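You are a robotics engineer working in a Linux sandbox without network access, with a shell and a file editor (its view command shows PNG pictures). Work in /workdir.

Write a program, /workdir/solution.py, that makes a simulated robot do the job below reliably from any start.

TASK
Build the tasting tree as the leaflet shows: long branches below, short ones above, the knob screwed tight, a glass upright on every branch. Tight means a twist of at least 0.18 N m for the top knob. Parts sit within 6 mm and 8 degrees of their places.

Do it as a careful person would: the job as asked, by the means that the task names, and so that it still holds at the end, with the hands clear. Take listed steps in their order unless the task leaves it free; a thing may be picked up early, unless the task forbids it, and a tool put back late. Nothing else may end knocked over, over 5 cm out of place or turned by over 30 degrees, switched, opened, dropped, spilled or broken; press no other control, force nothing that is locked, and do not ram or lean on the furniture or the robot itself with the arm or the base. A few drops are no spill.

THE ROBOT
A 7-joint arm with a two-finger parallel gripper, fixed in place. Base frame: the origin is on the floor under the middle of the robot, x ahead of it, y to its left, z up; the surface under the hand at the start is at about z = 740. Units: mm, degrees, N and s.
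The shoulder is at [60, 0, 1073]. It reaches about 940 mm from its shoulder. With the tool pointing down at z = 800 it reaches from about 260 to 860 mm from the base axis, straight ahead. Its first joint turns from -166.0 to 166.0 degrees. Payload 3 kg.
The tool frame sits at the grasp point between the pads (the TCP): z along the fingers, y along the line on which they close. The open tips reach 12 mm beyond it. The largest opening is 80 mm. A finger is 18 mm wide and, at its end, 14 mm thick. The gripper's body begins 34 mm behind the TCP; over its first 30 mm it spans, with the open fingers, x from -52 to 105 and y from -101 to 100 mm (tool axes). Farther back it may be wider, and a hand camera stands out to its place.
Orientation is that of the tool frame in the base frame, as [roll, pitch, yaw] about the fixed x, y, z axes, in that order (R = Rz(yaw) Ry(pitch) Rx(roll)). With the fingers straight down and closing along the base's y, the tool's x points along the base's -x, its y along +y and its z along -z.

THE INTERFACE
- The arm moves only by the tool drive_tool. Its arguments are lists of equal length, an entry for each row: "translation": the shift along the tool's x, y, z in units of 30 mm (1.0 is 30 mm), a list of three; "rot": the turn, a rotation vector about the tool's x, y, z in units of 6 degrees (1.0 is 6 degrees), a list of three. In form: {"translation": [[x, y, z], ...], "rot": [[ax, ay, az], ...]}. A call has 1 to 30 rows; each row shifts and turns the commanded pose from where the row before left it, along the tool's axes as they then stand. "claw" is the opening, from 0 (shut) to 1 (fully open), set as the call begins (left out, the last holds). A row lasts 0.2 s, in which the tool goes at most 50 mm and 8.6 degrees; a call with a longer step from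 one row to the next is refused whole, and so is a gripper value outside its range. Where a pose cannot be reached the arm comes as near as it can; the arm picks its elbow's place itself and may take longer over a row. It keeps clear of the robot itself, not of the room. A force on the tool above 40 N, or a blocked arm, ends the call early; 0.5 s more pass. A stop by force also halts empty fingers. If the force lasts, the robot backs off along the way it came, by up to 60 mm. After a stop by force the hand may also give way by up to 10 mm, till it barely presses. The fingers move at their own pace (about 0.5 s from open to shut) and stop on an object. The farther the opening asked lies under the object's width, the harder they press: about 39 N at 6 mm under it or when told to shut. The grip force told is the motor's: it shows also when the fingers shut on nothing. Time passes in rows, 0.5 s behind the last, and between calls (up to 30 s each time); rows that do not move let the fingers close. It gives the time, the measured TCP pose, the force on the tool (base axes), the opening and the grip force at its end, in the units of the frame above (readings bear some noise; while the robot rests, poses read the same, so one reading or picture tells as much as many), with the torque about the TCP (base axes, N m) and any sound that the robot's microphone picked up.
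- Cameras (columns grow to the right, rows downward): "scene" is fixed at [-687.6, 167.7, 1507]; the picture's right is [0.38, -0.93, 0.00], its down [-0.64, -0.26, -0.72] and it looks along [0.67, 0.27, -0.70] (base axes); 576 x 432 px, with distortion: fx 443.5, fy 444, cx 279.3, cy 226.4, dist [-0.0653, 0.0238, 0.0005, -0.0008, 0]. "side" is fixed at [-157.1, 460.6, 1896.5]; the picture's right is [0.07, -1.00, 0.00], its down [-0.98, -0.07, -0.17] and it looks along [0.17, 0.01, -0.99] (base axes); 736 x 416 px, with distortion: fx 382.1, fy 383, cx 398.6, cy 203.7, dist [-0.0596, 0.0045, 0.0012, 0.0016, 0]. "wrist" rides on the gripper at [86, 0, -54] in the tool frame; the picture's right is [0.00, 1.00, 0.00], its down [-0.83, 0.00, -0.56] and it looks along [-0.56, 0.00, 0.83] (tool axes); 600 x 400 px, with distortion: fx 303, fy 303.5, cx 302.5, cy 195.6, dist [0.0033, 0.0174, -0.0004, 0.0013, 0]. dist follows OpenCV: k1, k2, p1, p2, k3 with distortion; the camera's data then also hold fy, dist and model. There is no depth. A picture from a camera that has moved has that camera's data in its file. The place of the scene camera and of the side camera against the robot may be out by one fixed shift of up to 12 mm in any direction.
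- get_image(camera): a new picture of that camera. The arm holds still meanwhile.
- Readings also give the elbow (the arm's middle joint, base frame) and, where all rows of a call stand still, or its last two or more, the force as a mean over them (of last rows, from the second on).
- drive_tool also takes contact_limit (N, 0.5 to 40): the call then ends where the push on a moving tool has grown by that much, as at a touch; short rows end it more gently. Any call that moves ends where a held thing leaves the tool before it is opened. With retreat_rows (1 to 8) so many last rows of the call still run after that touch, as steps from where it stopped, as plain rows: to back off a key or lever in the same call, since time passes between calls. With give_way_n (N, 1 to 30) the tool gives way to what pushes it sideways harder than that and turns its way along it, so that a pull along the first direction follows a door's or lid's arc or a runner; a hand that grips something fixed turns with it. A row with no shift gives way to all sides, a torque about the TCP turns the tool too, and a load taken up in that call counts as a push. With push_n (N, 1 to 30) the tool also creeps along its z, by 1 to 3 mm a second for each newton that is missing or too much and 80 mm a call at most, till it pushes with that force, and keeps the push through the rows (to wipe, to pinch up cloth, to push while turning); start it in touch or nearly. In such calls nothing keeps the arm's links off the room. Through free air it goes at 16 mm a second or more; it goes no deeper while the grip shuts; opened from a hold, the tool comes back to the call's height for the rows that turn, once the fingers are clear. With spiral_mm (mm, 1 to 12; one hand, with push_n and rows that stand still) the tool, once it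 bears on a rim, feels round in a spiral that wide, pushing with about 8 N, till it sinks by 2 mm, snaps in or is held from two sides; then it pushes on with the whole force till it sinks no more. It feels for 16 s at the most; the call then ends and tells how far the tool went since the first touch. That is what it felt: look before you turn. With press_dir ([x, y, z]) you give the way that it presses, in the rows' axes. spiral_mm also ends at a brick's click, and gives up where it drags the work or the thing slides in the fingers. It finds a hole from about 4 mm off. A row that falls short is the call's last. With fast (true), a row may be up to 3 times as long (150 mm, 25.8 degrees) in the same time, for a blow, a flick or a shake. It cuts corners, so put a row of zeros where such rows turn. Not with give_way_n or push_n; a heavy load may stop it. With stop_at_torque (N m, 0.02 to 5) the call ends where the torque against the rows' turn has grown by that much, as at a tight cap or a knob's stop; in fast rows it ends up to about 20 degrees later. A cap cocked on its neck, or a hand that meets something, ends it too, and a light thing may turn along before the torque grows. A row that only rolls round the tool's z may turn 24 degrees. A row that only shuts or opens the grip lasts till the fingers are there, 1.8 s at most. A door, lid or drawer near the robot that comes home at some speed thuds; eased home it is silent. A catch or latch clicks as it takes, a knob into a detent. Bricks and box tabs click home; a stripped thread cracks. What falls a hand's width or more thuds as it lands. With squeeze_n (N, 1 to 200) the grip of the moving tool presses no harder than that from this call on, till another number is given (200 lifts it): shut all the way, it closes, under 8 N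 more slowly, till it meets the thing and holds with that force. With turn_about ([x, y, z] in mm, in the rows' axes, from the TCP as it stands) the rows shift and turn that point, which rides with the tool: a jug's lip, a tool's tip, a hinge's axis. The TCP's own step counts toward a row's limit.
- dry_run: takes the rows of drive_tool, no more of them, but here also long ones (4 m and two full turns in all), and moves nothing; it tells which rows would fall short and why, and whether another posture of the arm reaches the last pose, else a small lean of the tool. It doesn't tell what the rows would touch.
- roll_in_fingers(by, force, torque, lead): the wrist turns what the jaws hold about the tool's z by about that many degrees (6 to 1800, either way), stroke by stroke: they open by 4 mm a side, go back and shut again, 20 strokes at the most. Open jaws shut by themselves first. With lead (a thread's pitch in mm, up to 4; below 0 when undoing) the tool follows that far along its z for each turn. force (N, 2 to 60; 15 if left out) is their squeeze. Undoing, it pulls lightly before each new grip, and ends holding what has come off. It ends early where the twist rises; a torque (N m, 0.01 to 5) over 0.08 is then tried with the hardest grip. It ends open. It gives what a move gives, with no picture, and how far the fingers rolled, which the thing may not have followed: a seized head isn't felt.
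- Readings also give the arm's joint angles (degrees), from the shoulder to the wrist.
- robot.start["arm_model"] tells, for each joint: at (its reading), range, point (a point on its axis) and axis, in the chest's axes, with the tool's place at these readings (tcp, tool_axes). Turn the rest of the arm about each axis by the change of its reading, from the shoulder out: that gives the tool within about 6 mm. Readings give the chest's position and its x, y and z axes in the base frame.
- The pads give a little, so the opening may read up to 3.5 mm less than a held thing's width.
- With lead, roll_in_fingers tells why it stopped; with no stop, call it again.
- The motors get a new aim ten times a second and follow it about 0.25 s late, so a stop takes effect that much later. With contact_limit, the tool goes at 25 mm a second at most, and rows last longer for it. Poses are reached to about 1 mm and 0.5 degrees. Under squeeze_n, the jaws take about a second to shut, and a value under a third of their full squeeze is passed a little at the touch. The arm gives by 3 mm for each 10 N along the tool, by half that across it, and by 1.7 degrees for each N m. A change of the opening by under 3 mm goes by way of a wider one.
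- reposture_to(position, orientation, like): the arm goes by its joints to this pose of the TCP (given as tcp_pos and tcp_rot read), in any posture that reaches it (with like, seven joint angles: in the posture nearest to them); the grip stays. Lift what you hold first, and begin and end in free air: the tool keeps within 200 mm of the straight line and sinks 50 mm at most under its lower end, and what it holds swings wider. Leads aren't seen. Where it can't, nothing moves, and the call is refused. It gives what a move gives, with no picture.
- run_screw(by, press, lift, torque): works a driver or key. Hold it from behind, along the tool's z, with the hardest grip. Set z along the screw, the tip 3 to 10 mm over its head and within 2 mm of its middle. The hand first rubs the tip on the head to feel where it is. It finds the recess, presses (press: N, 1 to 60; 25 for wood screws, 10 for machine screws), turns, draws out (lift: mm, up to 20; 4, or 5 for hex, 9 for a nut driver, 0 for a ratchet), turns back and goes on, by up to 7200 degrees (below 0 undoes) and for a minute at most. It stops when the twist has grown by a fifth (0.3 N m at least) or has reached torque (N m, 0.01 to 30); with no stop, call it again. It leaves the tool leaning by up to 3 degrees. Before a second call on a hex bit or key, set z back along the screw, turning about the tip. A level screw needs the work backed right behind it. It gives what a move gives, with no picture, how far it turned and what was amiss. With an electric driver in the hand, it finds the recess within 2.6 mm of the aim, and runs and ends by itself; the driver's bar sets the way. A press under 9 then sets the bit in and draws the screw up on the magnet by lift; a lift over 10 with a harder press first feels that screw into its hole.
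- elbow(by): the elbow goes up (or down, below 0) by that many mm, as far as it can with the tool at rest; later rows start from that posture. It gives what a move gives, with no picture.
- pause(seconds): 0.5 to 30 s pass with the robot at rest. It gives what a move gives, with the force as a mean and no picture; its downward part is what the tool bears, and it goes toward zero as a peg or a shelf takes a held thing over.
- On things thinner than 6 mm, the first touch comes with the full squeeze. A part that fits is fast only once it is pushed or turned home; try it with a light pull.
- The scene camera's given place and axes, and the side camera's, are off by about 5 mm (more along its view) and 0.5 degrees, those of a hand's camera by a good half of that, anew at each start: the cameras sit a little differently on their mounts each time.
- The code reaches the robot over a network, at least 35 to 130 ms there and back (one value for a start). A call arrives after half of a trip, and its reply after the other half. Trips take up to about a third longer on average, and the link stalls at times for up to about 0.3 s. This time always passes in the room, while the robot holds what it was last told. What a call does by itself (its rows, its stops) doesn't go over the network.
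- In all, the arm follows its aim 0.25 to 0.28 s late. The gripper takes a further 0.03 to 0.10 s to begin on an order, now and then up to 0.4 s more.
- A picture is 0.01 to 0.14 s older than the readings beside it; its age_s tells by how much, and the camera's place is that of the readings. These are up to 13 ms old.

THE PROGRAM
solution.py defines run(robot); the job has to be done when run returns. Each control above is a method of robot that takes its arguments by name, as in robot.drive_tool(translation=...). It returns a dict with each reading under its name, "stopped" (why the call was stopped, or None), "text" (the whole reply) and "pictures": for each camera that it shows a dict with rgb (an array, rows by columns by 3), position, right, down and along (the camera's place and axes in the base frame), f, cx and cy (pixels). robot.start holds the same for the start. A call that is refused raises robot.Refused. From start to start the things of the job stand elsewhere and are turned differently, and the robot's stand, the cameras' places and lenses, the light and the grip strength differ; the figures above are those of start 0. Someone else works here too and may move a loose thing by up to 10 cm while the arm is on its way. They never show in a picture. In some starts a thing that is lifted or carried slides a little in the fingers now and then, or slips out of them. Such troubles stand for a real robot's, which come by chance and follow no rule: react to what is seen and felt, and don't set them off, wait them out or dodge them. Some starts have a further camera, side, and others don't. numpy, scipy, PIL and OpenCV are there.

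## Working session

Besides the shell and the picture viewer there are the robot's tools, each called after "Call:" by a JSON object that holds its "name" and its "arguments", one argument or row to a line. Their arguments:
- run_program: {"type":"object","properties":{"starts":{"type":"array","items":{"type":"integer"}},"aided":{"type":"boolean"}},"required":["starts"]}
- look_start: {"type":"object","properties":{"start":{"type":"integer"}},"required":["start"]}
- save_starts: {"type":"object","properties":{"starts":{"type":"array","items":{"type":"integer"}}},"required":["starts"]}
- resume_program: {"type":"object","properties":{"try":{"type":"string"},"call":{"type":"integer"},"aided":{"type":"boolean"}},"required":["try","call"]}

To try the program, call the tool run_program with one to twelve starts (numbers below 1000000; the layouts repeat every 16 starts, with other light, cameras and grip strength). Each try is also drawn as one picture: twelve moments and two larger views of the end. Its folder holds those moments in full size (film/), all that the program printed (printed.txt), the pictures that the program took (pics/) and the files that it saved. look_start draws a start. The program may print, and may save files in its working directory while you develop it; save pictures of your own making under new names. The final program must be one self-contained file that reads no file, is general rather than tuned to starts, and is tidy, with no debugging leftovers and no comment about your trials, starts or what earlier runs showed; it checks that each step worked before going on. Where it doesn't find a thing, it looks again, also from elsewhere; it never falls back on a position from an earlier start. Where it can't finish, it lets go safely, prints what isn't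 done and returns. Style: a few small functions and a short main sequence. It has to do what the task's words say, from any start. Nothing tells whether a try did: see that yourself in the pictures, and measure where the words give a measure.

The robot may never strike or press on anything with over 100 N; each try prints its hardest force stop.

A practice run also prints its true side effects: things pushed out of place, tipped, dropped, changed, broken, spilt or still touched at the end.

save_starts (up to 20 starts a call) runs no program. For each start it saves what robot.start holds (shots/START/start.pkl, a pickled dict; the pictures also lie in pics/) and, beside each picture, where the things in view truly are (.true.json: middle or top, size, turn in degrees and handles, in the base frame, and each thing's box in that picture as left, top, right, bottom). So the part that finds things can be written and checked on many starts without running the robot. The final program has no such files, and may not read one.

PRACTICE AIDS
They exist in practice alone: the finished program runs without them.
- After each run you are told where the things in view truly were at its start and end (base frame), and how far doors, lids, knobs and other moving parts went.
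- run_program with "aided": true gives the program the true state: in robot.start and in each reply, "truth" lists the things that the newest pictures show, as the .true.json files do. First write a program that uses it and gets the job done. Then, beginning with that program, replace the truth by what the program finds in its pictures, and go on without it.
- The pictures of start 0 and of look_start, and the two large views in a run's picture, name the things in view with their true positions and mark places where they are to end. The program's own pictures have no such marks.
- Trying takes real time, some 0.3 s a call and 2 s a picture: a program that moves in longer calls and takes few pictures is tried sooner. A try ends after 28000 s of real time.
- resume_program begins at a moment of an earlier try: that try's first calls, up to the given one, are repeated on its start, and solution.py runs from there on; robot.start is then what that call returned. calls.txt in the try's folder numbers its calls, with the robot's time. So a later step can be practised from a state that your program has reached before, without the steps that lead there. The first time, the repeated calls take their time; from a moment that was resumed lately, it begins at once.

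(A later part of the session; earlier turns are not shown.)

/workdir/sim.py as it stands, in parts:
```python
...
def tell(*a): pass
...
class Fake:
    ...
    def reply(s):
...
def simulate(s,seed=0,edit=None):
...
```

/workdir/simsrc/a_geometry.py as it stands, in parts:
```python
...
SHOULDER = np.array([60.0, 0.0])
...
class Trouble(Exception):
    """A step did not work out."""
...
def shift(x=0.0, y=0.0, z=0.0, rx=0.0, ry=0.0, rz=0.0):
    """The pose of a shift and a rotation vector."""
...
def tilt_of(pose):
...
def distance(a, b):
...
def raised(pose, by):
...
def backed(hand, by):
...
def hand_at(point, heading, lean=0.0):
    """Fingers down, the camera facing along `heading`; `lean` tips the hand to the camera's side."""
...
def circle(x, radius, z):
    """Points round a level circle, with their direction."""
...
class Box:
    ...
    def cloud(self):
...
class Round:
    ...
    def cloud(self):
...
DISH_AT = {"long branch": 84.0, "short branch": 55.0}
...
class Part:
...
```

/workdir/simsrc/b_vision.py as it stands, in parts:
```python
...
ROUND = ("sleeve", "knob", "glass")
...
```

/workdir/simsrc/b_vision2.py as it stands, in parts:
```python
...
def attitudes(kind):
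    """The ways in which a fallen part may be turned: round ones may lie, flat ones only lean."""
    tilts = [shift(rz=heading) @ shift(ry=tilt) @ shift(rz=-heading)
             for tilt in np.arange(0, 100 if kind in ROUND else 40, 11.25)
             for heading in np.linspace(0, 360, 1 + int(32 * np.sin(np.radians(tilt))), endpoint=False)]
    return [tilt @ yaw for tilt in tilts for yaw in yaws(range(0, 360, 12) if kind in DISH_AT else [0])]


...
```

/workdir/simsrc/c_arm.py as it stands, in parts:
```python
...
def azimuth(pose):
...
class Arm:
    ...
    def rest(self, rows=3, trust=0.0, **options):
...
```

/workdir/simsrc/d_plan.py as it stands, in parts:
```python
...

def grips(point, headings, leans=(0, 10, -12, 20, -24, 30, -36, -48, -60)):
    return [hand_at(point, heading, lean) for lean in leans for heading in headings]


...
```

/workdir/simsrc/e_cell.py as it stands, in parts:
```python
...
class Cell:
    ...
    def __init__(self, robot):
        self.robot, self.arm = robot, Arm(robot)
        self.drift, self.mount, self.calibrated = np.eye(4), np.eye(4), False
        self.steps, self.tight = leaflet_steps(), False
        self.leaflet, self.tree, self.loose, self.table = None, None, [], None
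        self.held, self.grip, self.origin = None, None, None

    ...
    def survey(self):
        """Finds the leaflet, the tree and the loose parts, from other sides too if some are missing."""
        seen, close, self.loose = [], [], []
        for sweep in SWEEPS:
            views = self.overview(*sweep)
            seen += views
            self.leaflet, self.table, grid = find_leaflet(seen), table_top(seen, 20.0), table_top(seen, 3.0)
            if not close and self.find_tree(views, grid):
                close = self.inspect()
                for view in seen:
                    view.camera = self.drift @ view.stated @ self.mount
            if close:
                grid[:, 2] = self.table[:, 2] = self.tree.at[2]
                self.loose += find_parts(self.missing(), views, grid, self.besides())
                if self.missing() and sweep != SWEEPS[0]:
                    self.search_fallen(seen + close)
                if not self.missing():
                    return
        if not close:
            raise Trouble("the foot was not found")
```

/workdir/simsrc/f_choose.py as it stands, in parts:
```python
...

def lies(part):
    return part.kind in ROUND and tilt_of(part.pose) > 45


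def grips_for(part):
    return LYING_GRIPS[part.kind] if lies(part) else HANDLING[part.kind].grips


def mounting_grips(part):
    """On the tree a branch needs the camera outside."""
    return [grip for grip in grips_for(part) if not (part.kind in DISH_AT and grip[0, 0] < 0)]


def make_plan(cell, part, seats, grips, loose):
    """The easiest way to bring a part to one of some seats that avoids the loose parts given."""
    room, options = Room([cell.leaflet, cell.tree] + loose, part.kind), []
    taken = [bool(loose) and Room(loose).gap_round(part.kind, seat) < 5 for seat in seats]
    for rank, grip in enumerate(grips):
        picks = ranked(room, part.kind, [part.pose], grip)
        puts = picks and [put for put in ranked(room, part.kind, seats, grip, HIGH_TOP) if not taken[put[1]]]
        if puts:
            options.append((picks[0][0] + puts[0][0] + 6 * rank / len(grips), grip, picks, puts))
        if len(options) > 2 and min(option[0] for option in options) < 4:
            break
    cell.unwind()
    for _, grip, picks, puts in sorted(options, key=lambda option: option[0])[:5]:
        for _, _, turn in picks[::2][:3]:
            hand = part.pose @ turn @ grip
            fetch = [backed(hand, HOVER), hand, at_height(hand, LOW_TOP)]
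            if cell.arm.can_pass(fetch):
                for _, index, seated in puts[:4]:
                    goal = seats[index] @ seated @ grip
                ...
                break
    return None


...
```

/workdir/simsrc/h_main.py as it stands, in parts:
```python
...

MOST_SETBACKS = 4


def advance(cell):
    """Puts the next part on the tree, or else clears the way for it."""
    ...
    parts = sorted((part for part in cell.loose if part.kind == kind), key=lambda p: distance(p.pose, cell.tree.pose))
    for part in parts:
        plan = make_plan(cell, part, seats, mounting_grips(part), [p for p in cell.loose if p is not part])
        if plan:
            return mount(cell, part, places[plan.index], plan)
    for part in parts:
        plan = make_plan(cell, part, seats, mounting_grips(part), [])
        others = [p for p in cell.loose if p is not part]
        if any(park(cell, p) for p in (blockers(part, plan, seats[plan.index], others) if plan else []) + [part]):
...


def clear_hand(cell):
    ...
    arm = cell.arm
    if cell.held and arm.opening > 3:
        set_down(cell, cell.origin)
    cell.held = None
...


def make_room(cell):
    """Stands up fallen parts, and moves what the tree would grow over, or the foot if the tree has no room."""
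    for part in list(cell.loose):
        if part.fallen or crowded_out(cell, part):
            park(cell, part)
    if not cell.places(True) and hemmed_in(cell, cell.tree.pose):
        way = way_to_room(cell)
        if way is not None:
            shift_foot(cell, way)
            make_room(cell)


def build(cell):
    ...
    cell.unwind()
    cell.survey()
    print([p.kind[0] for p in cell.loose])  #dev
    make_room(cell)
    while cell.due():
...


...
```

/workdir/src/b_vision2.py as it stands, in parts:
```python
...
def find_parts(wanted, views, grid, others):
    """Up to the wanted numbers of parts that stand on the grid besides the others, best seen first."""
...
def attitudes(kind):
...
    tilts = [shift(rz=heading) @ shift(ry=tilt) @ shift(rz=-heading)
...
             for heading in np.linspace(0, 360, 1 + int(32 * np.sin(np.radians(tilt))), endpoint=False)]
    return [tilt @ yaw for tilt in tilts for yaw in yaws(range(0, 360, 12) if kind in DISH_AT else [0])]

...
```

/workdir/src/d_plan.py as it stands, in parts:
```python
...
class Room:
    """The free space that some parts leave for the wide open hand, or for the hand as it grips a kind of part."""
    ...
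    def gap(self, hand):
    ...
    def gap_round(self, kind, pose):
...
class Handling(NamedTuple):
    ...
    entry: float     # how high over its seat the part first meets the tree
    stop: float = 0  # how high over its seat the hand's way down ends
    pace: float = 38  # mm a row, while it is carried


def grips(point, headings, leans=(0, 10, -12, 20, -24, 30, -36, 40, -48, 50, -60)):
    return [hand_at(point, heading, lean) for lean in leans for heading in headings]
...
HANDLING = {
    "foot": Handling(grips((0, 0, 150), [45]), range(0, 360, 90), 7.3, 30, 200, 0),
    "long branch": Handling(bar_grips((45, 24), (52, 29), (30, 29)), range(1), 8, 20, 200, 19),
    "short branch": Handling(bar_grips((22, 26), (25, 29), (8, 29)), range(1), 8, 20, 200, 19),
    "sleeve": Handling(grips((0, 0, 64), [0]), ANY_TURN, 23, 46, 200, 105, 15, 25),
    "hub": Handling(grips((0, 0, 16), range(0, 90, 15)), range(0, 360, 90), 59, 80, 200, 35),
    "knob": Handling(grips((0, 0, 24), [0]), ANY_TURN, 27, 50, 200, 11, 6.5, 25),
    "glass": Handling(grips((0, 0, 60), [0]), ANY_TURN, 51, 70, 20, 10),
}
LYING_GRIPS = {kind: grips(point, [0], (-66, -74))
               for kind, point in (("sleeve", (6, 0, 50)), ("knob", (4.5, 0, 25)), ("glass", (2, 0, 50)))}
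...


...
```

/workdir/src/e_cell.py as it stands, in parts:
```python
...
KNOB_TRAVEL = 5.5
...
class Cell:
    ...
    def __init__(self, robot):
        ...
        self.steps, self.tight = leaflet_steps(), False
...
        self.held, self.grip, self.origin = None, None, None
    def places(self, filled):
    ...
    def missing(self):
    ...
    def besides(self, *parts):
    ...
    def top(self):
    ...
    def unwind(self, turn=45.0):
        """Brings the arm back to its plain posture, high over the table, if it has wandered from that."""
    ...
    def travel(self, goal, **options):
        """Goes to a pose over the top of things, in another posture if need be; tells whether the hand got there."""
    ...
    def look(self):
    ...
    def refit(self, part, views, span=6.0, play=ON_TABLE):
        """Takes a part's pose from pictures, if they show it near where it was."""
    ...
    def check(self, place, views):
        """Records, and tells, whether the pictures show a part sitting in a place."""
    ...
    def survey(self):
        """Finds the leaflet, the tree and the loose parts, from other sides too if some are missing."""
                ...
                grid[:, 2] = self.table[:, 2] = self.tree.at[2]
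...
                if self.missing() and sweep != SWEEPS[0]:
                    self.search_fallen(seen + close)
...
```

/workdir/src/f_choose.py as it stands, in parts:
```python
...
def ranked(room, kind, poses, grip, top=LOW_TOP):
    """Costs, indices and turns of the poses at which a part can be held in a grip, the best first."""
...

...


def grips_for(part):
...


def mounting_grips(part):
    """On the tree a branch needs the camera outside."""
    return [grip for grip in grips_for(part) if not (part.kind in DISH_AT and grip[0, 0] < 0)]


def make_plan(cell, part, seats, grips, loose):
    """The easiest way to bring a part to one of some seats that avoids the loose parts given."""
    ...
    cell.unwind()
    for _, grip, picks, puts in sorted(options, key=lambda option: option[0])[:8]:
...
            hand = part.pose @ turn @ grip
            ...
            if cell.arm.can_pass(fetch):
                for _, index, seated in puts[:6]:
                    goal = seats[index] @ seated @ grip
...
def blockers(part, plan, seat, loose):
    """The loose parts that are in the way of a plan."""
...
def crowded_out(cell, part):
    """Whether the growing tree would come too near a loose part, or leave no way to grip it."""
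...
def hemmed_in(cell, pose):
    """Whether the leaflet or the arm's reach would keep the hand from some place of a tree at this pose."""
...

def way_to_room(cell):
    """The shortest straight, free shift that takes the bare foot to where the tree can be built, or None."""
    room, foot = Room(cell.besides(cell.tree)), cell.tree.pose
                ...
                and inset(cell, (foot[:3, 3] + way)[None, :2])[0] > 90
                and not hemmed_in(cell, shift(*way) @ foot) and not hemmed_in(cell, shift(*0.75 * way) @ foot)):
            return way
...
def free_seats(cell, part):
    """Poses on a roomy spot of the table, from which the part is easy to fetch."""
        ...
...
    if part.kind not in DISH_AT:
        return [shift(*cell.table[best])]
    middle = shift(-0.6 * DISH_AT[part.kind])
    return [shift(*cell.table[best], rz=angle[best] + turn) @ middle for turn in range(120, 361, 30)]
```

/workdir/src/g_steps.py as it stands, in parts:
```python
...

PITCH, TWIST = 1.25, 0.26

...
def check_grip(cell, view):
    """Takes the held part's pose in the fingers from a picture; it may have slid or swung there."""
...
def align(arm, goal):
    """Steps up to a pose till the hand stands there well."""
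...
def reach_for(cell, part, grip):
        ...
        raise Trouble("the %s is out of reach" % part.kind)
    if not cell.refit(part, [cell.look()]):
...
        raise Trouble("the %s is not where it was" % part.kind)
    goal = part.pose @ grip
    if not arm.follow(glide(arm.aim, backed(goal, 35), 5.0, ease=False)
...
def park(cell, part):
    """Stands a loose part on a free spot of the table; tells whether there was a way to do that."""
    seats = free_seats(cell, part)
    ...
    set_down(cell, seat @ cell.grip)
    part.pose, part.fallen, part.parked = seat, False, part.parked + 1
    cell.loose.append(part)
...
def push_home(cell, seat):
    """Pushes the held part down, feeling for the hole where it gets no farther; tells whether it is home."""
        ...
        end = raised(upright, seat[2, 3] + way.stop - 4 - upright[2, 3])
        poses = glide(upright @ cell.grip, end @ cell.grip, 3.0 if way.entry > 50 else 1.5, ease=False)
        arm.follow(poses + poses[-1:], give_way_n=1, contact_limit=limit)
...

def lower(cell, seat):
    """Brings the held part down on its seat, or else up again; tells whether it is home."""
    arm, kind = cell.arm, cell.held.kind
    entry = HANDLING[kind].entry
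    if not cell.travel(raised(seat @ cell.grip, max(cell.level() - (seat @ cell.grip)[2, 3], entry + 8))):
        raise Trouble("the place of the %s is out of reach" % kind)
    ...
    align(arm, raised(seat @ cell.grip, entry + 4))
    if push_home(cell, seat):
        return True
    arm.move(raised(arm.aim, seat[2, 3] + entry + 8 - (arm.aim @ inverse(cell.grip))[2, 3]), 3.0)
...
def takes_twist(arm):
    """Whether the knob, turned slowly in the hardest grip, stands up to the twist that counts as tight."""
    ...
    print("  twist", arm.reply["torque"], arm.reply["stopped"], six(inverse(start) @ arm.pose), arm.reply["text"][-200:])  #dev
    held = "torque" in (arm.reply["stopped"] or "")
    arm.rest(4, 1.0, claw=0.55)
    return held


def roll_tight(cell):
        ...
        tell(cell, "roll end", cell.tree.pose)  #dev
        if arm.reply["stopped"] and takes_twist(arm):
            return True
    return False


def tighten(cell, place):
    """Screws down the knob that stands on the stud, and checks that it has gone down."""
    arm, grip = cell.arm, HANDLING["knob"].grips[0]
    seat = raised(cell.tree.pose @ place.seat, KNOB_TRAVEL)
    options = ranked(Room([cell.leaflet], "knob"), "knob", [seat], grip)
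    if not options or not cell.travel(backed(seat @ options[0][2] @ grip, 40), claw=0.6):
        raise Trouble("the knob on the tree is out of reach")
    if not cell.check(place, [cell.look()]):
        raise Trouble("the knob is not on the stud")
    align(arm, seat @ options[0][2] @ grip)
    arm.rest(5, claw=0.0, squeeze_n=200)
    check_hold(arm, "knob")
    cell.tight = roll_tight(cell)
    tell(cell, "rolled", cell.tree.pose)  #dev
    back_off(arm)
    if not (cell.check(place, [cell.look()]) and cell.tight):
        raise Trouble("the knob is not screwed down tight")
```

```bash
cd /workdir; cp -r src src_old2; python - <<'P'
import re
def sub(f,a,b,n=1):
    s=open('src/'+f).read();assert s.count(a)==n,(f,a,s.count(a));open('src/'+f,'w').write(s.replace(a,b))
sub('d_plan.py','leans=(0, 10, -12, 20, -24, 30, -36, -48, -60)','leans=(0, 10, -12, 20, -24, 30, -36, 40, -48, 50, -60)')
sub('d_plan.py','''               for kind, point in (("sleeve", (6, 0, 50)), ("knob", (4.5, 0, 25)), ("glass", (2, 0, 50)))}
''','''               for kind, point in (("sleeve", (6, 0, 50)), ("knob", (4.5, 0, 25)), ("glass", (2, 0, 50)))}
UPSIDE_DOWN_GRIPS = {kind: grips(point, [0], (-125, -135)) for kind, point in (("knob", (2, 0, 9)), ("glass", (2, 0, 14)))}
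''')
sub('b_vision2.py','''    """The ways in which a fallen part may be turned: round ones may lie, flat ones only lean."""
    tilts = [shift(rz=heading) @ shift(ry=tilt) @ shift(rz=-heading)
             for tilt in np.arange(0, 100 if kind in ROUND else 40, 11.25)
''','''    """The ways in which a fallen part may be turned: round ones may tip over, flat ones only lean."""
    tilts = [shift(rz=heading) @ shift(ry=tilt) @ shift(rz=-heading)
             for tilt in np.arange(0, {"sleeve": 100, "knob": 181, "glass": 181}.get(kind, 40), 11.25)
''')
sub('f_choose.py','''def lies(part):
    return part.kind in ROUND and tilt_of(part.pose) > 45


def grips_for(part):
    return LYING_GRIPS[part.kind] if lies(part) else HANDLING[part.kind].grips


def mounting_grips(part):
    """On the tree a branch needs the camera outside."""
    return [grip for grip in grips_for(part) if not (part.kind in DISH_AT and grip[0, 0] < 0)]
''','''def upside_down(part):
    return part.kind in UPSIDE_DOWN_GRIPS and tilt_of(part.pose) > 120


def grips_for(part):
    if upside_down(part):
        return UPSIDE_DOWN_GRIPS[part.kind]
    return LYING_GRIPS[part.kind] if part.kind in ROUND and tilt_of(part.pose) > 45 else HANDLING[part.kind].grips


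def mounting_grips(part):
    """On the tree a branch needs the camera outside."""
    return [grip for grip in grips_for(part) if not (part.kind in DISH_AT and grip[0, 0] < 0)]
''')
sub('f_choose.py','''key=lambda option: option[0])[:5]:
        for _, _, turn in picks[::2][:3]:''','''key=lambda option: option[0])[:8]:
        for _, _, turn in (picks[::2] + picks[1::2])[:8]:''')
sub('f_choose.py','in puts[:4]:','in puts[:6]:')
sub('f_choose.py','''    if part.kind not in DISH_AT:
        return [shift(*cell.table[best])]
    middle = shift(-0.6 * DISH_AT[part.kind])
    return [shift(*cell.table[best], rz=angle[best] + turn) @ middle for turn in range(120, 361, 30)]''','''    if upside_down(part):
        lying = shift(z=part.shape.solids[-1].r1, ry=90) @ shift(z=-part.shape.cloud[:, 2].mean())
        return [shift(*cell.table[best], rz=turn) @ lying for turn in range(0, 360, 30)]
    if part.kind not in DISH_AT:
        return [shift(*cell.table[best])]
    middle = shift(-0.6 * DISH_AT[part.kind])
    return [shift(*cell.table[best], rz=angle[best] + turn) @ middle for turn in range(120, 361, 30)]''')
sub('g_steps.py','''    if not cell.refit(part, [cell.look()]):
        raise Trouble("the %s is not where it was" % part.kind)
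    goal''','''    if not cell.refit(part, [cell.look()]):
        cell.doubted = part
        raise Trouble("the %s is not where it was" % part.kind)
    goal''')
sub('e_cell.py','self.leaflet, self.tree, self.loose, self.table = None, None, [], None','self.leaflet, self.tree, self.loose, self.table, self.doubted = None, None, [], None, None')
sub('e_cell.py','''                self.loose += find_parts(self.missing(), views, grid, self.besides())
''','''                self.loose += [part for part in find_parts(self.missing(), views, grid, self.besides())
                               if not (self.doubted and distance(part.pose, self.doubted.pose) < 20)]
''')
P
grep -n "doubted" src/*.py
```

```text
src/e_cell.py:29:        self.leaflet, self.tree, self.loose, self.table, self.doubted = None, None, [], None, None
src/e_cell.py:236:                               if not (self.doubted and distance(part.pose, self.doubted.pose) < 20)]
src/g_steps.py:47:        cell.doubted = part
```

```bash
cd /workdir; cat > ed.py <<'P'
def sub(f,a,b,n=1):
    s=open('/workdir/src/'+f).read();assert s.count(a)==n,(f,a,s.count(a));open('/workdir/src/'+f,'w').write(s.replace(a,b))
P
python - <<'P'
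from ed import sub
sub('d_plan.py','''UPSIDE_DOWN_GRIPS = {kind: grips(point, [0], (-125, -135)) for kind, point in (("knob", (2, 0, 9)), ("glass", (2, 0, 14)))}
''','''UPSIDE_DOWN_GRIPS = grips((4.5, 0, 20), [0], (-125, -135))
KNOB_ON_ITS_SIDE = shift(z=13.8, ry=90) @ shift(z=-20)
''')
sub('b_vision2.py','''round ones may tip over, flat ones only lean."""''','''the knob any way, round ones may lie, flat ones lean."""''')
sub('b_vision2.py','''{"sleeve": 100, "knob": 181, "glass": 181}.get(kind, 40)''','''181 if kind == "knob" else 100 if kind in ROUND else 40''')
sub('f_choose.py','part.kind in UPSIDE_DOWN_GRIPS and tilt','part.kind == "knob" and tilt')
sub('f_choose.py','UPSIDE_DOWN_GRIPS[part.kind]','UPSIDE_DOWN_GRIPS')
sub('f_choose.py','''        lying = shift(z=part.shape.solids[-1].r1, ry=90) @ shift(z=-part.shape.cloud[:, 2].mean())
        return [shift(*cell.table[best], rz=turn) @ lying for''','''        return [shift(*cell.table[best], rz=turn) @ KNOB_ON_ITS_SIDE for''')
sub('g_steps.py','''    """Stands a loose part on a free spot of the table; tells whether there was a way to do that."""''','''    """Puts a loose part on a free spot of the table; tells whether there was a way to do that."""''')
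sub('g_steps.py','''= seat, False, part.parked + 1''','''= seat, tilt_of(seat) > 45, part.parked + 1''')
sub('g_steps.py','''3.0 if way.entry > 50 else 1.5, ease=False)''','''way.creep, ease=False)''')
sub('d_plan.py','''    stop: float = 0  # how high over its seat the hand's way down ends
''','''    creep: float     # mm a row, from there down
    stop: float = 0  # how high over its seat the hand's way down ends
''')
sub('d_plan.py','7.3, 30, 200, 0)','7.3, 30, 200, 0, 1.5)')
sub('d_plan.py','range(1), 8, 20, 200, 19)','range(1), 8, 20, 200, 19, 1.1)',2)
sub('d_plan.py','200, 105, 15, 25)','200, 105, 3.0, 15, 25)')
sub('d_plan.py','80, 200, 35)','80, 200, 35, 1.5)')
sub('d_plan.py','200, 11, 6.5, 25)','200, 11, 1.5, 6.5, 25)')
sub('d_plan.py','70, 20, 10)','70, 20, 10, 1.5)')
sub('g_steps.py','''def lower(cell, seat):
    """Brings the held part down on its seat, or else up again; tells whether it is home."""
    arm, kind = cell.arm, cell.held.kind
    entry = HANDLING[kind].entry
''','''def has_swung(cell):
    """Whether a held branch has turned in the fingers instead of going into its socket."""
    if cell.held.kind in DISH_AT:
        check_grip(cell, cell.look())
    return cell.held.kind in DISH_AT and tilt_of(cell.held.pose) > 7


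def lower(cell, seat):
    """Brings the held part down on its seat, or else up again; tells whether it is home."""
    arm, kind = cell.arm, cell.held.kind
    entry = HANDLING[kind].entry
    if Room([cell.leaflet, cell.tree], kind).gap(raised(seat @ cell.grip, HANDLING[kind].stop)) <= 0:
        raise Trouble("the %s has moved too far in the fingers" % kind)
''')
sub('g_steps.py','    if push_home(cell, seat):\n','    if push_home(cell, seat) and not has_swung(cell):\n')
sub('g_steps.py','''        if arm.reply["stopped"] and takes_twist(arm):
            return True
    return False
''','''        why = arm.reply["stopped"]
        if why and "twist" not in why:
            return False
        if why and takes_twist(arm):
            return True
    return False
''')
sub('g_steps.py','''    arm, grip = cell.arm, HANDLING["knob"].grips[0]
    seat = raised(cell.tree.pose @ place.seat, KNOB_TRAVEL)
    options = ranked(Room([cell.leaflet], "knob"), "knob", [seat], grip)
    if not options or not cell.travel(backed(seat @ options[0][2] @ grip, 40), claw=0.6):
        raise Trouble("the knob on the tree is out of reach")
    if not cell.check(place, [cell.look()]):
        raise Trouble("the knob is not on the stud")
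    align(arm, seat @ options[0][2] @ grip)
''','''    arm, seat = cell.arm, raised(cell.tree.pose @ place.seat, KNOB_TRAVEL)
    goal = hand_at((seat @ HANDLING["knob"].grips[0])[:3, 3], azimuth(seat) + ROLL_FROM)
    cell.unwind(ROLL_FROM)
    if not cell.travel(backed(goal, 40), claw=0.6):
        raise Trouble("the knob on the tree is out of reach")
    if not cell.check(place, [cell.look()]):
        raise Trouble("the knob is not on the stud")
    align(arm, goal)
''')
sub('g_steps.py','''    tell(cell, "rolled", cell.tree.pose)  #dev
''','''    tell(cell, "rolled", cell.tree.pose)  #dev
    arm.rest(4, 1.0, claw=0.55)
''')
sub('g_steps.py','''    held = "torque" in (arm.reply["stopped"] or "")
    arm.rest(4, 1.0, claw=0.55)
    return held
''','''    return "torque" in (arm.reply["stopped"] or "")
''')
sub('g_steps.py','PITCH, TWIST = 1.25, 0.26','PITCH, TWIST, ROLL_FROM = 1.25, 0.26, 150.0')
sub('h_main.py','''    if cell.held and arm.opening > 3:
''','''    arm.rest(5)
    if cell.held and arm.opening > 3:
''')
sub('h_main.py','MOST_SETBACKS = 4','MOST_SETBACKS = 6')
sub('h_main.py','''    cell.survey()
''','''    cell.survey()
    cell.doubted = None
''')
P
python jl.py runs/028_start21 0 2000 | grep -B3 -A1 roll_ | cut -c1-170;python jl.py runs/028_start36 0 2000 | grep -B3 -A1 roll_ | cut -c1-170;python jl.py runs/028_start29 0 2000 | grep -B3 -A1 roll_ | cut -c1-170
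```

```text
232 drive 13 t 532.7 az 82 r 641 z 932 turn 51 tilt 0 [ 56  28  28 105 -16  51 -40] [-0.1, -0.7, 0.4]  
233 drive 5 t 534.5 az 82 r 642 z 932 turn 51 tilt 0 [ 56  28  28 105 -16  51 -40] [0.4, 2.4, 1.0]  
234 drive 10 t 537.1 az 82 r 641 z 932 turn -9 tilt 0 [ 65  26  19 105 -11  50  16] [1.8, -0.7, 3.5]  
235 roll_ 0 t 599.2 az 82 r 642 z 929 turn -100 tilt 1 [ 72  25  11 106  -7  48 104] [-0.8, 0.5, -0.4]  
236 roll_ 0 t 660.8 az 82 r 642 z 926 turn -100 tilt 0 [ 71  26  12 106  -8  49 105] [0.2, 0.4, -0.4]  
237 roll_ 0 t 695.6 az 82 r 642 z 926 turn 80 tilt 0 [ 44  33  42 105 -28  53 -63] [0.5, 0.0, -0.3] the twist at the wrist rose to the torque asked for 
238 drive 5 t 697.3 az 82 r 642 z 926 turn 80 tilt 0 [ 44  33  42 105 -28  53 -63] [0.5, 3.1, 0.6]  
159 drive 13 t 347.7 az 76 r 529 z 934 turn 45 tilt 0 [ 52   9  24 131  -5  42 -41] [-0.4, 0.4, 0.1]  
160 drive 5 t 349.5 az 76 r 529 z 934 turn 45 tilt 0 [ 52   9  24 131  -5  42 -41] [-0.1, -1.1, 1.1]  
161 drive 10 t 352.1 az 76 r 529 z 934 turn -15 tilt 0 [ 56   8  20 131  -4  41  18] [3.2, -1.9, 4.2]  
162 roll_ 0 t 414.4 az 76 r 528 z 931 turn -95 tilt 1 [ 52   9  24 131  -5  40  99] [-0.1, -1.1, 0.5]  
163 roll_ 0 t 476.2 az 76 r 529 z 929 turn -95 tilt 0 [ 50   9  26 131  -6  41 100] [0.3, 0.7, 0.6]  
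164 roll_ 0 t 519.5 az 76 r 528 z 929 turn 72 tilt 1 [ 32  12  43 131 -13  41 -63] [-0.3, 0.5, -0.5] the twist at the wrist rose to the torque asked for 
165 drive 5 t 521.3 az 76 r 528 z 929 turn 72 tilt 1 [ 32  12  43 131 -13  41 -63] [0.6, 4.3, -0.1]  
200 drive 3 t 457.3 az 73 r 627 z 932 turn 43 tilt 0 [ 85  23 -12 109   6  48 -47] [-0.7, -0.4, -0.7]  
201 drive 5 t 459.1 az 73 r 627 z 932 turn 43 tilt 0 [ 85  23 -12 109   6  48 -48] [0.1, 1.1, 0.8]  
202 drive 10 t 461.7 az 73 r 628 z 932 turn -17 tilt 0 [ 91  24 -20 109  10  49  10] [0.2, 1.9, 3.7]  
203 roll_ 0 t 524.1 az 73 r 627 z 930 turn 201 tilt 0 [136  87 -96 103  86  95 119] [-0.1, 0.2, -1.2]  
204 roll_ 0 t 547.1 az 73 r 627 z 930 turn 201 tilt 0 [135  90 -98 103  89  98 119] [-0.8, -0.1, 0.0] the arm has no room for the strokes 
205 drive 5 t 548.7 az 73 r 627 z 930 turn 201 tilt 0 [135  90 -98 103  89  98 119] [0.2, 0.7, 0.1]  
206 drive 30 t 555.3 az 73 r 620 z 932 turn 200 tilt 1 [ 135   98 -103  105   95  104  119] [-0.6, 14.9, 11.8]  
207 drive 4 t 557.8 az 73 r 622 z 931 turn 200 tilt 1 [ 135   97 -103  104   95  104  119] [0.0, -0.2, -0.1]  
208 roll_ 0 t 575.1 az 73 r 622 z 931 turn 200 tilt 1 [ 135   97 -103  104   95  104  119] [0.0, -0.2, 0.3] the arm has no room for the strokes 
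209 drive 5 t 576.7 az 73 r 622 z 931 turn 200 tilt 1 [ 135   97 -103  104   95  104  119] [0.8, 0.5, 0.1]  
210 drive 30 t 583.3 az 72 r 611 z 935 turn 198 tilt 2 [138  90 -98 108  90  98 119] [-2.6, 13.0, 7.8]  
211 drive 4 t 585.9 az 73 r 612 z 934 turn 199 tilt 2 [138  90 -98 108  89  97 119] [0.8, 0.6, -0.3]  
212 roll_ 0 t 608.0 az 73 r 611 z 934 turn 199 tilt 2 [138  90 -98 108  89  97 119] [0.1, -0.6, -0.6] the arm has no room for the strokes 
213 drive 5 t 609.6 az 73 r 611 z 934 turn 199 tilt 2 [138  90 -98 108  89  97 119] [-1.0, -3.1, 0.0]  
214 drive 30 t 611.9 az 73 r 604 z 933 turn 199 tilt 1 [139  89 -97 109  88  97 119] [-1.4, -9.3, -1.6] stopped in row 9: the held thing left the tool; the commanded pose
215 drive 4 t 614.3 az 73 r 602 z 932 turn 198 tilt 1 [139  88 -97 109  87  97 119] [0.5, -0.4, -0.4]  
216 roll_ 0 t 618.8 az 73 r 602 z 932 turn 199 tilt 1 [140  88 -97 109  87  96 118] [0.5, -0.2, 0.8] the jaws are shut, and hold nothing 
217 drive 5 t 620.3 az 73 r 602 z 932 turn 199 tilt 1 [140  88 -97 109  87  96 118] [-0.3, -0.4, -0.1]  
--
242 drive 13 t 682.9 az 73 r 625 z 932 turn 47 tilt 0 [ 70  22   4 110  -2  48 -45] [-0.8, 0.1, -0.3]  
243 drive 5 t 684.7 az 73 r 626 z 932 turn 46 tilt 0 [ 70  22   4 110  -2  48 -45] [2.1, 3.0, -0.1]  
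244 drive 10 t 687.3 az 73 r 625 z 932 turn -13 tilt 0 [ 77  22  -4 110   2  48  12] [0.9, 0.8, 5.7]  
245 roll_ 0 t 753.8 az 73 r 625 z 929 turn -134 tilt 0 [110  29 -40 109  23  51 119] [-0.4, 0.2, 0.4]  
246 roll_ 0 t 790.6 az 73 r 626 z 928 turn -54 tilt 0 [ 85  23 -12 109   6  48  50] [-0.1, 0.0, 0.1] the twist at the wrist rose to the torque asked for 
247 drive 5 t 792.4 az 73 r 626 z 928 turn -54 tilt 0 [ 85  23 -12 109   6  48  50] [0.9, 1.6, 0.9]  
```

```bash
cd /workdir; cat > top.py <<'P'
def top_view(cell,f,extra=()):
    im=np.full((900,1300,3),255,np.uint8);px=lambda p:(int(650-p[1]*.9+380),int(800-p[0]*.9-100))
    for p in cell.table: cv2.circle(im,px(p),1,(0,200,0),-1)
    for r in (370,740,860): cv2.circle(im,px(SHOULDER),int(r*.9),(200,200,200),1)
    for P in cell.besides():
        col={'leaflet':(200,200,0),'foot':(90,90,90),'glass':(255,0,0),'knob':(0,0,255)}.get(P.kind,(0,150,220))
        for p in P.cloud: cv2.circle(im,px(p),1,col,-1)
    for p in extra: cv2.circle(im,px(p),2,(255,0,255),-1)
    cv2.imwrite(f,im)
P
cat > t1.py <<'P'
import sys;a=sys.argv[1:];sys.argv=['x'];__name__='x'
exec(open('/workdir/sim.py').read());exec(open('/workdir/top.py').read())
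for x in a:
    s,seed=map(int,x.split('/'));c=simulate(s,seed);top_view(c,f'v/top{s}_{seed}.png')
    pickle.dump(dict(st={k:getattr(c,k) for k in('drift','mount','table','grip','origin')},parts=[p and (p.kind,p.pose) for p in [c.leaflet,c.tree,c.held]+c.loose],places=[p.pose for s_ in c.steps for p in s_],aim=c.arm.aim),open(f'v/end{s}_{seed}.ck','wb'))
P
(python t1.py 2/3 13/3 > v/o1.txt 2>&1 &) ; python t1.py 7/3 5/3 | cut -c1-500; cut -c1-500 v/o1.txt; python mont.py v/a.png 2 0.7 v/top2_3.png v/top13_3.png v/top7_3.png v/top5_3.png
```

```text
7 3 moved foot by 90 FAIL found no short branch that can be brought to the tree 10 foot r 582 parks 5 ["way hit 0 z764 w8 short branch ['glass']", "way hit 0 z762 w8 short branch ['glass']", "way hit 0 z761 w8 short branch ['glass']"] t 511 cpu 35 {'hand': (0.0, 0, ['set_down']), 'crook': (3.0, 6, ['pick']), 'spare': (17.9, 3, ['look_at_tree']), 'wrist': (3.0, 0, ['pick']), 'held': (15.4, 4, ['look_at_tree'])} h s l10 l l10 l s h12 k s s10 g g g s 
5 3 moved foot by 45 ok 19 foot r 625 parks 4 ["way hit 0 z761 w20.0 short branch ['long branch', 'long branch']", "way hit 0 z761 w20.0 short branch ['long branch', 'long branch']", "way hit 0 z761 w20.0 short branch ['long branch', 'long branch']"] t 776 cpu 57 {'hand': (0.0, 0, ['release']), 'crook': (2.0, 13, ['lower']), 'spare': (8.8, 5, ['pick']), 'wrist': (5.1, 10, ['lower']), 'held': (7.1, 0, ['release'])} s s s l l10 l30 l l10 s h12 k s s s s g20 g20 g20 g10 g g g30 g 
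2 3 moved foot by 82 FAIL found no knob that can be brought to the tree 6 foot r 541 parks 3 [] t 323 cpu 22 {'hand': (7.8, 4, ['lower']), 'crook': (3.7, 0, ['lower']), 'spare': (8.8, 3, ['pick']), 'wrist': (3.2, 1, ['pick']), 'held': (10.0, 0, ['lower'])} h g l10 l10 l10 l30 l10 s h 
13 3 moved foot by 77 FAIL found no short branch that can be brought to the tree 10 foot r 653 parks 1 [] t 385 cpu 21 {'hand': (6.0, 9, ['release']), 'crook': (2.3, 6, ['pick']), 'spare': (19.2, 0, ['pick']), 'wrist': (26.8, 3, ['pick']), 'held': (20.0, 2, ['release'])} s l10 l10 l10 l10 s h k20 s s s 
```

View /workdir/v/a.png

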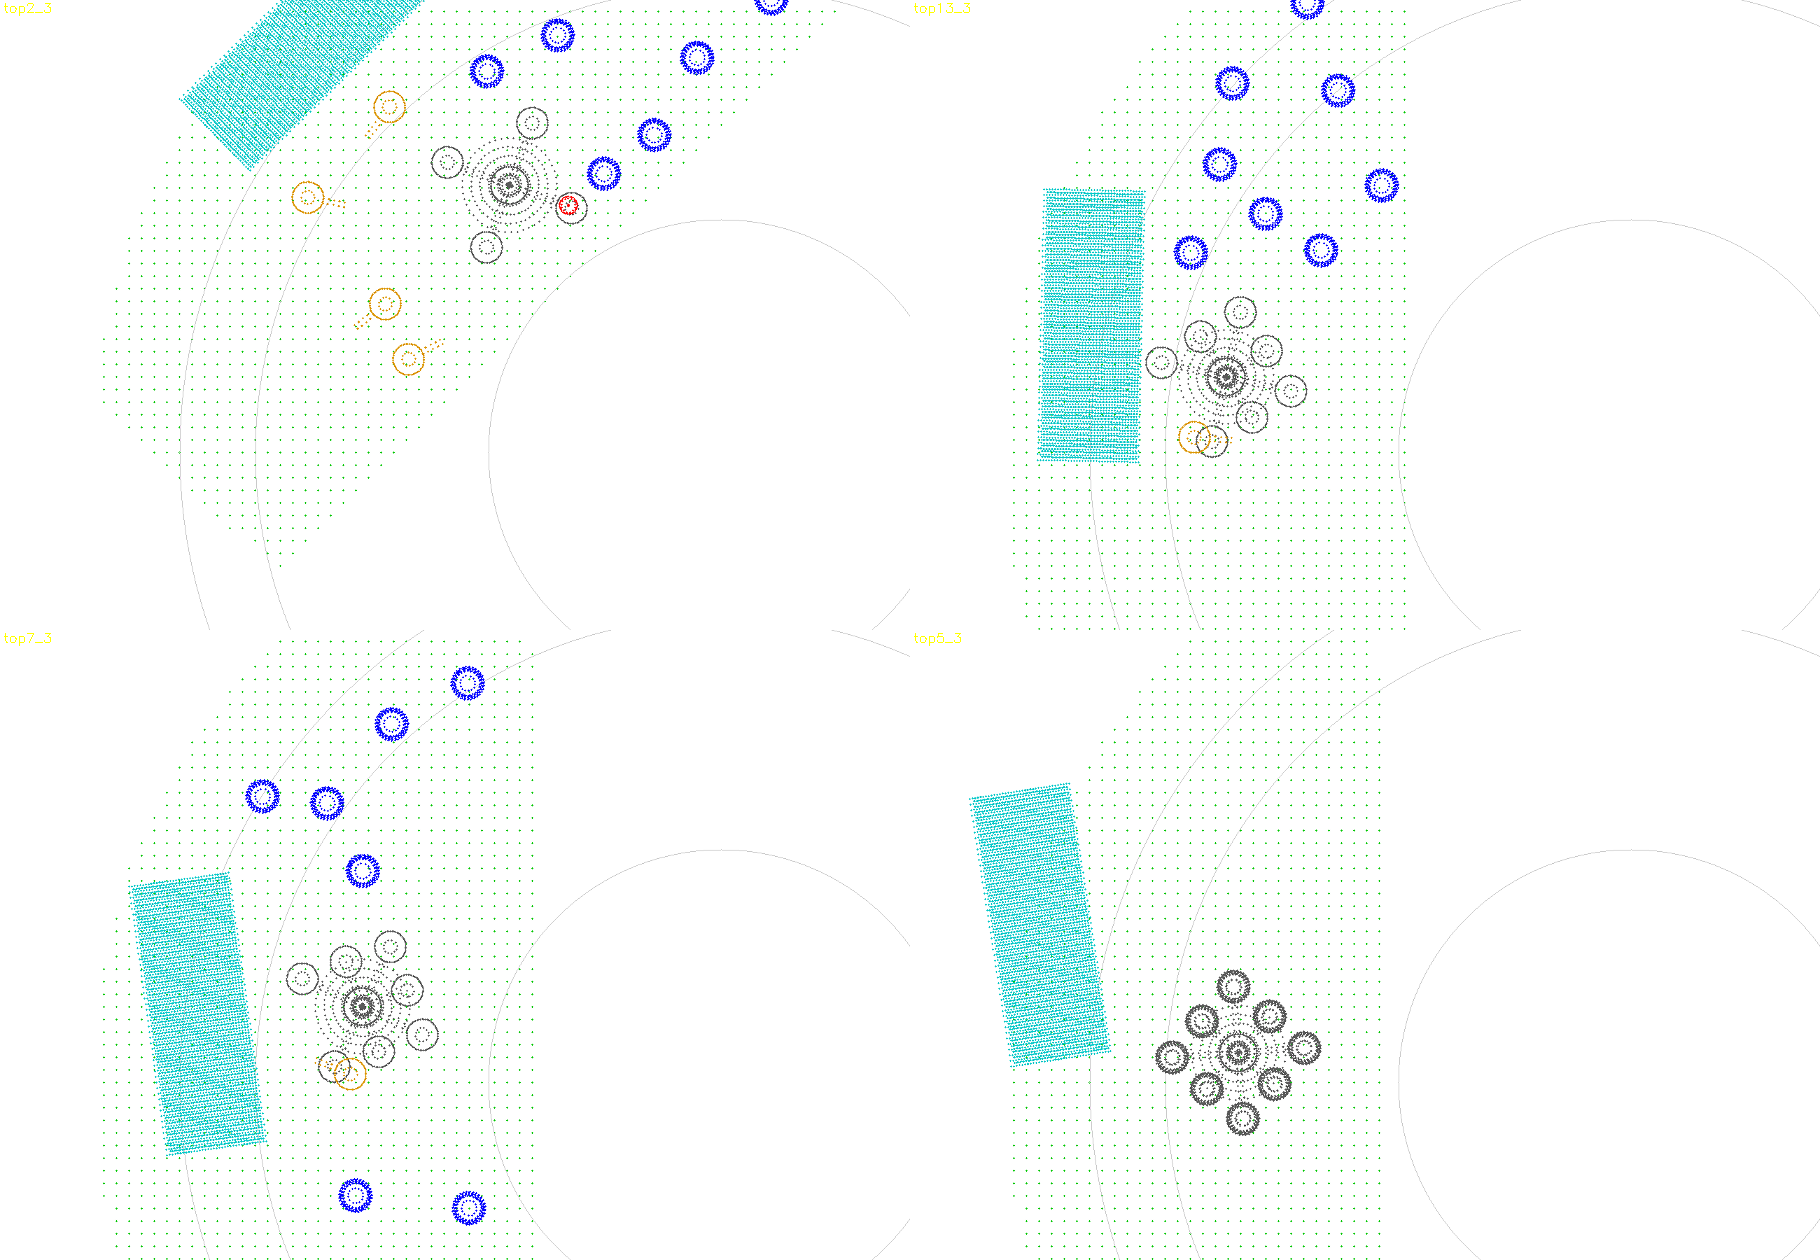

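```bash
cd /workdir; cat > t2.py <<'P'
import sys;a=sys.argv[1:];sys.argv=['x'];__name__='x'
exec(open('/workdir/sim.py').read());exec(open('/workdir/top.py').read())
P_=builtins.print
def build(cell):
    top_view(cell,f'v/top{s}_{seed}.png')
    for part in cell.loose:
        if crowded_out(cell,part):
            seats=free_seats(cell,part);others=[p for p in cell.loose if p is not part]
            p1=make_plan(cell,part,seats,grips_for(part),others);p2=make_plan(cell,part,seats,grips_for(part),[])
            P_(part.kind,round(np.linalg.norm((part.at-cell.tree.at)[:2])),p1 is not None,p2 is not None,p2 and [b.kind for b in blockers(part,p2,seats[p2.index],others)],'picks',sum(len(ranked(Room([cell.leaflet,cell.tree]+others,part.kind),part.kind,[part.pose],g)) for g in grips_for(part)),'room',Room(cell.besides(part)).gap_round(part.kind,seats[0]),seats[0][:2,3])
for x in a:
    s,seed=map(int,x.split('/'));c=simulate(s,seed)
P
python t2.py 2/3 13/3 7/3 5/3 | cut -c1-200;python mont.py v/a.png 2 0.6 v/top2_3.png v/top13_3.png v/top7_3.png v/top5_3.png
```

```text
knob 99 False True ['glass', 'glass'] picks 0 room 30.0 [  0. 720.]
hub 133 True True [] picks 43 room 30.0 [  0. 720.]
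glass 100 True True [] picks 103 room 30.0 [  0. 720.]
2 3 moved foot by 82 ok 0 foot r 541 parks 0 [] t 0 cpu 10 {} 
short branch 110 True True [] picks 36 room 30.0 [-262.5   667.98]
short branch 100 False False None picks 0 room 30.0 [-262.5   667.98]
13 3 moved foot by 77 ok 0 foot r 653 parks 0 [] t 0 cpu 2 {} 
hub 164 True True ['glass'] picks 56 room 30.0 [580. 420.]
short branch 88 True True ['glass', 'glass'] picks 26 room 30.0 [610.79 408.13]
short branch 112 False False None picks 0 room 30.0 [610.79 408.13]
7 3 moved foot by 90 ok 0 foot r 582 parks 0 [] t 0 cpu 7 {} 
short branch 149 True True [] picks 28 room 30.0 [412.94 641.98]
short branch 171 True True [] picks 35 room 30.0 [412.94 641.98]
short branch 158 True True [] picks 31 room 30.0 [412.94 641.98]
5 3 moved foot by 45 ok 0 foot r 625 parks 0 [] t 0 cpu 4 {} 
```

View /workdir/v/a.png

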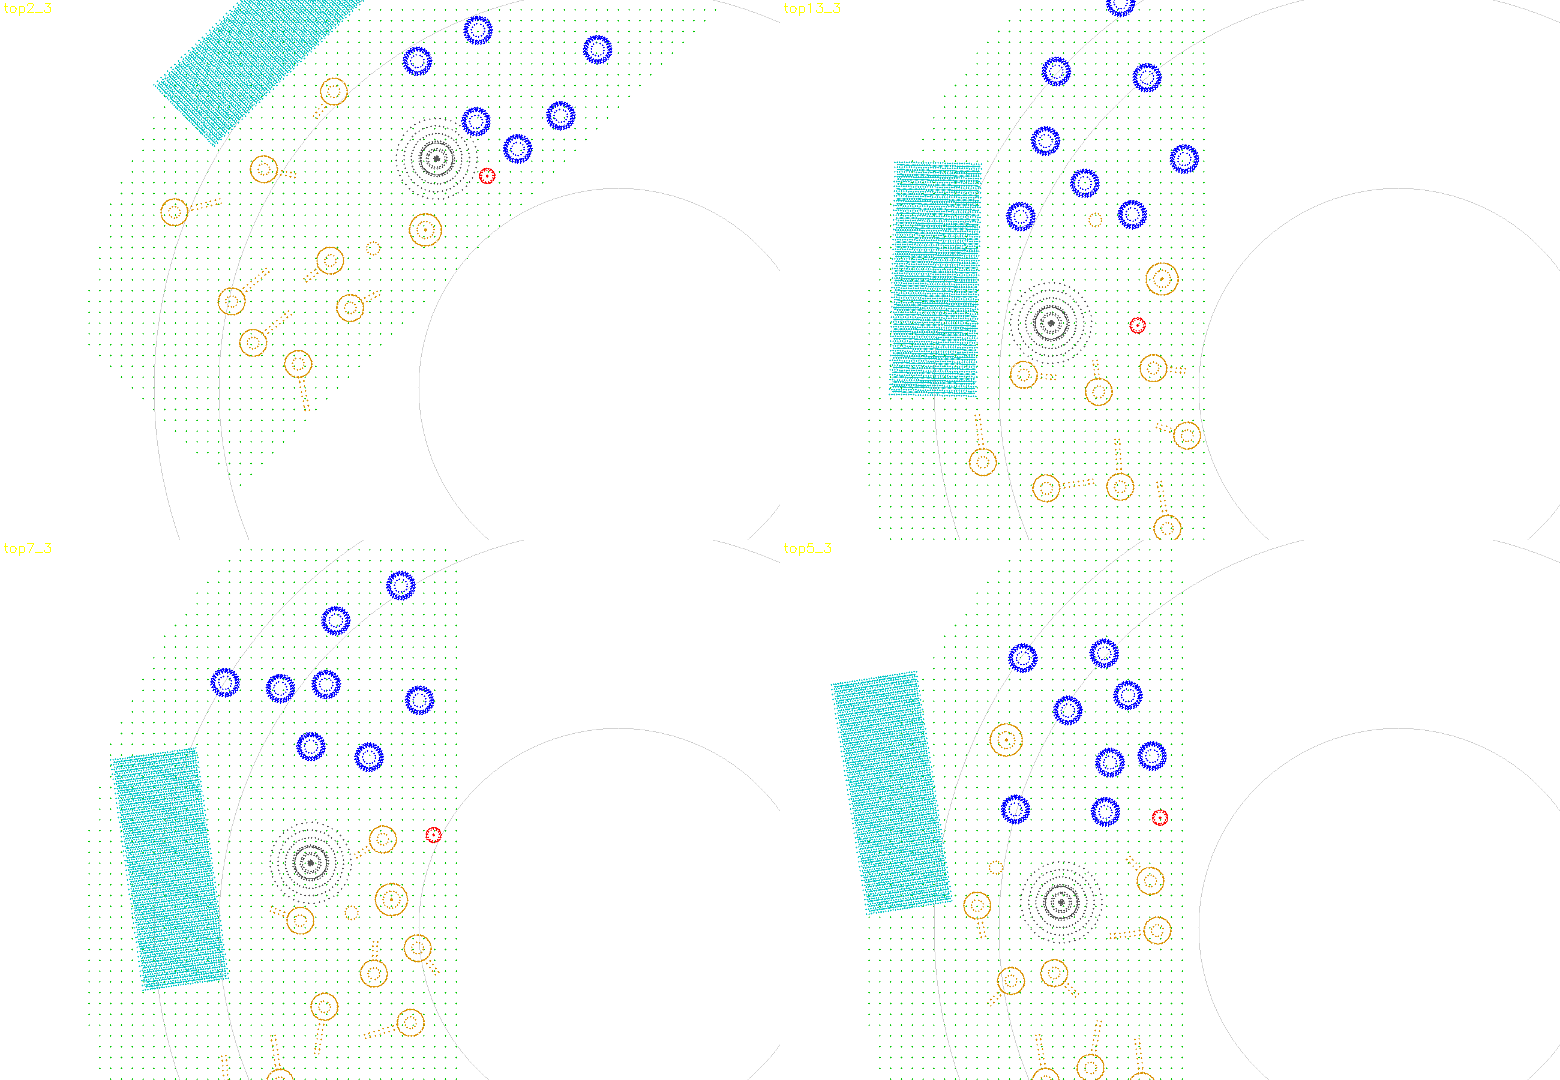

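```bash
cd /workdir; python - <<'P'
from ed import sub
sub('h_main.py','''def advance(cell):''','''def make_way(cell, part, seats, grips):
    """Parks a loose part that is in the way of bringing this one to some seats; tells whether one was moved."""
    plan, others = make_plan(cell, part, seats, grips, []), [p for p in cell.loose if p is not part]
    return bool(plan) and any(park(cell, other) for other in blockers(part, plan, seats[plan.index], others))


def clear_away(cell, part):
    """Parks a part, and before it what is in the way of that; tells whether it was moved."""
    while not park(cell, part):
        if not make_way(cell, part, free_seats(cell, part), grips_for(part)):
            return False
    return True


def advance(cell):''')
sub('h_main.py','''    for part in parts:
        plan = make_plan(cell, part, seats, mounting_grips(part), [])
        others = [p for p in cell.loose if p is not part]
        if any(park(cell, p) for p in (blockers(part, plan, seats[plan.index], others) if plan else []) + [part]):
            return
    raise Trouble("found no %s that can be brought to the tree" % kind)
''','''    if not any(make_way(cell, part, seats, mounting_grips(part)) or clear_away(cell, part) for part in parts):
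        raise Trouble("found no %s that can be brought to the tree" % kind)
''')
sub('h_main.py','''    for part in list(cell.loose):
        if part.fallen or crowded_out(cell, part):
            park(cell, part)
    if not cell.places(True) and hemmed_in(cell, cell.tree.pose):
        way = way_to_room(cell)
''','''    for part in list(cell.loose):
        if part.fallen or crowded_out(cell, part):
            clear_away(cell, part)
    stuck = [part for part in cell.loose if crowded_out(cell, part) and not can_grip(cell, part, cell.tree.pose)]
    if not cell.places(True) and (stuck or hemmed_in(cell, cell.tree.pose)):
        way = way_to_room(cell, stuck)
''')
sub('f_choose.py','''def way_to_room(cell):
    """The shortest straight, free shift that takes the bare foot to where the tree can be built, or None."""''','''def can_grip(cell, part, foot):
    room = Room([cell.leaflet, Part("foot", foot)], part.kind)
    return any(ranked(room, part.kind, [part.pose], grip) for grip in grips_for(part))


def way_to_room(cell, stuck):
    """The shortest free shift of the bare foot that gives room for the tree and to grip some parts, or None."""''')
sub('f_choose.py','''                and not hemmed_in(cell, shift(*way) @ foot) and not hemmed_in(cell, shift(*0.75 * way) @ foot)):''','''                and all(all(can_grip(cell, part, pose) for part in stuck) and not hemmed_in(cell, pose)
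                        for pose in (shift(*way) @ foot, shift(*0.75 * way) @ foot))):''')
P
(python t1.py 2/3 13/3 > v/o1.txt 2>&1 &) ; python t1.py 7/3 5/3 | cut -c1-500; cut -c1-500 v/o1.txt
```

```text
7 3 moved foot by 90 ok 19 foot r 567 parks 6 ["way hit 0 z764 w8 short branch ['glass']", "way hit 0 z762 w8 short branch ['glass']", "way hit 0 z761 w8 short branch ['glass']"] t 873 cpu 63 {'hand': (0.0, 0, ['set_down']), 'crook': (3.0, 6, ['pick']), 'spare': (0.3, 0, ['pick']), 'wrist': (3.0, 0, ['pick']), 'held': (12.8, 0, ['pick'])} h s s36 l l10 l10 l s h12 k s s10 s g g g s g20 g24 g20 g10 g30 g g g 
5 3 moved foot by 45 ok 19 foot r 625 parks 4 ["way hit 0 z761 w20.0 short branch ['long branch', 'long branch']", "way hit 0 z761 w20.0 short branch ['long branch', 'long branch']", "way hit 0 z761 w20.0 short branch ['long branch', 'long branch']"] t 776 cpu 61 {'hand': (0.0, 0, ['release']), 'crook': (2.0, 13, ['lower']), 'spare': (8.8, 5, ['pick']), 'wrist': (5.1, 10, ['lower']), 'held': (7.1, 0, ['release'])} s s s l l10 l30 l l10 s h12 k s s s s g20 g20 g20 g10 g g g30 g 
2 3 moved foot by 82 ok 19 foot r 541 parks 6 [] t 832 cpu 62 {'hand': (6.0, 10, ['release']), 'crook': (2.3, 14, ['lower']), 'spare': (8.8, 3, ['pick']), 'wrist': (2.0, 8, ['pick']), 'held': (25.0, 12, ['look_at_tree'])} g k h g l10 l10 l10 l30 l10 s h k s s s s36 s g20 g24 g24 g20 g g40 g g 
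13 3 moved foot by 77 ok 19 foot r 630 parks 3 ['way [ 30. -30.   0.]'] t 790 cpu 60 {'hand': (6.0, 10, ['release']), 'crook': (2.0, 13, ['lower']), 'spare': (8.0, 14, ['look_at_tree']), 'wrist': (11.6, 11, ['pick']), 'held': (25.0, 11, ['look_at_tree'])} s k s24 l10 l10 l10 l10 s12 h k s s s s g24 g20 g20 g10 g g30 g g40 
```

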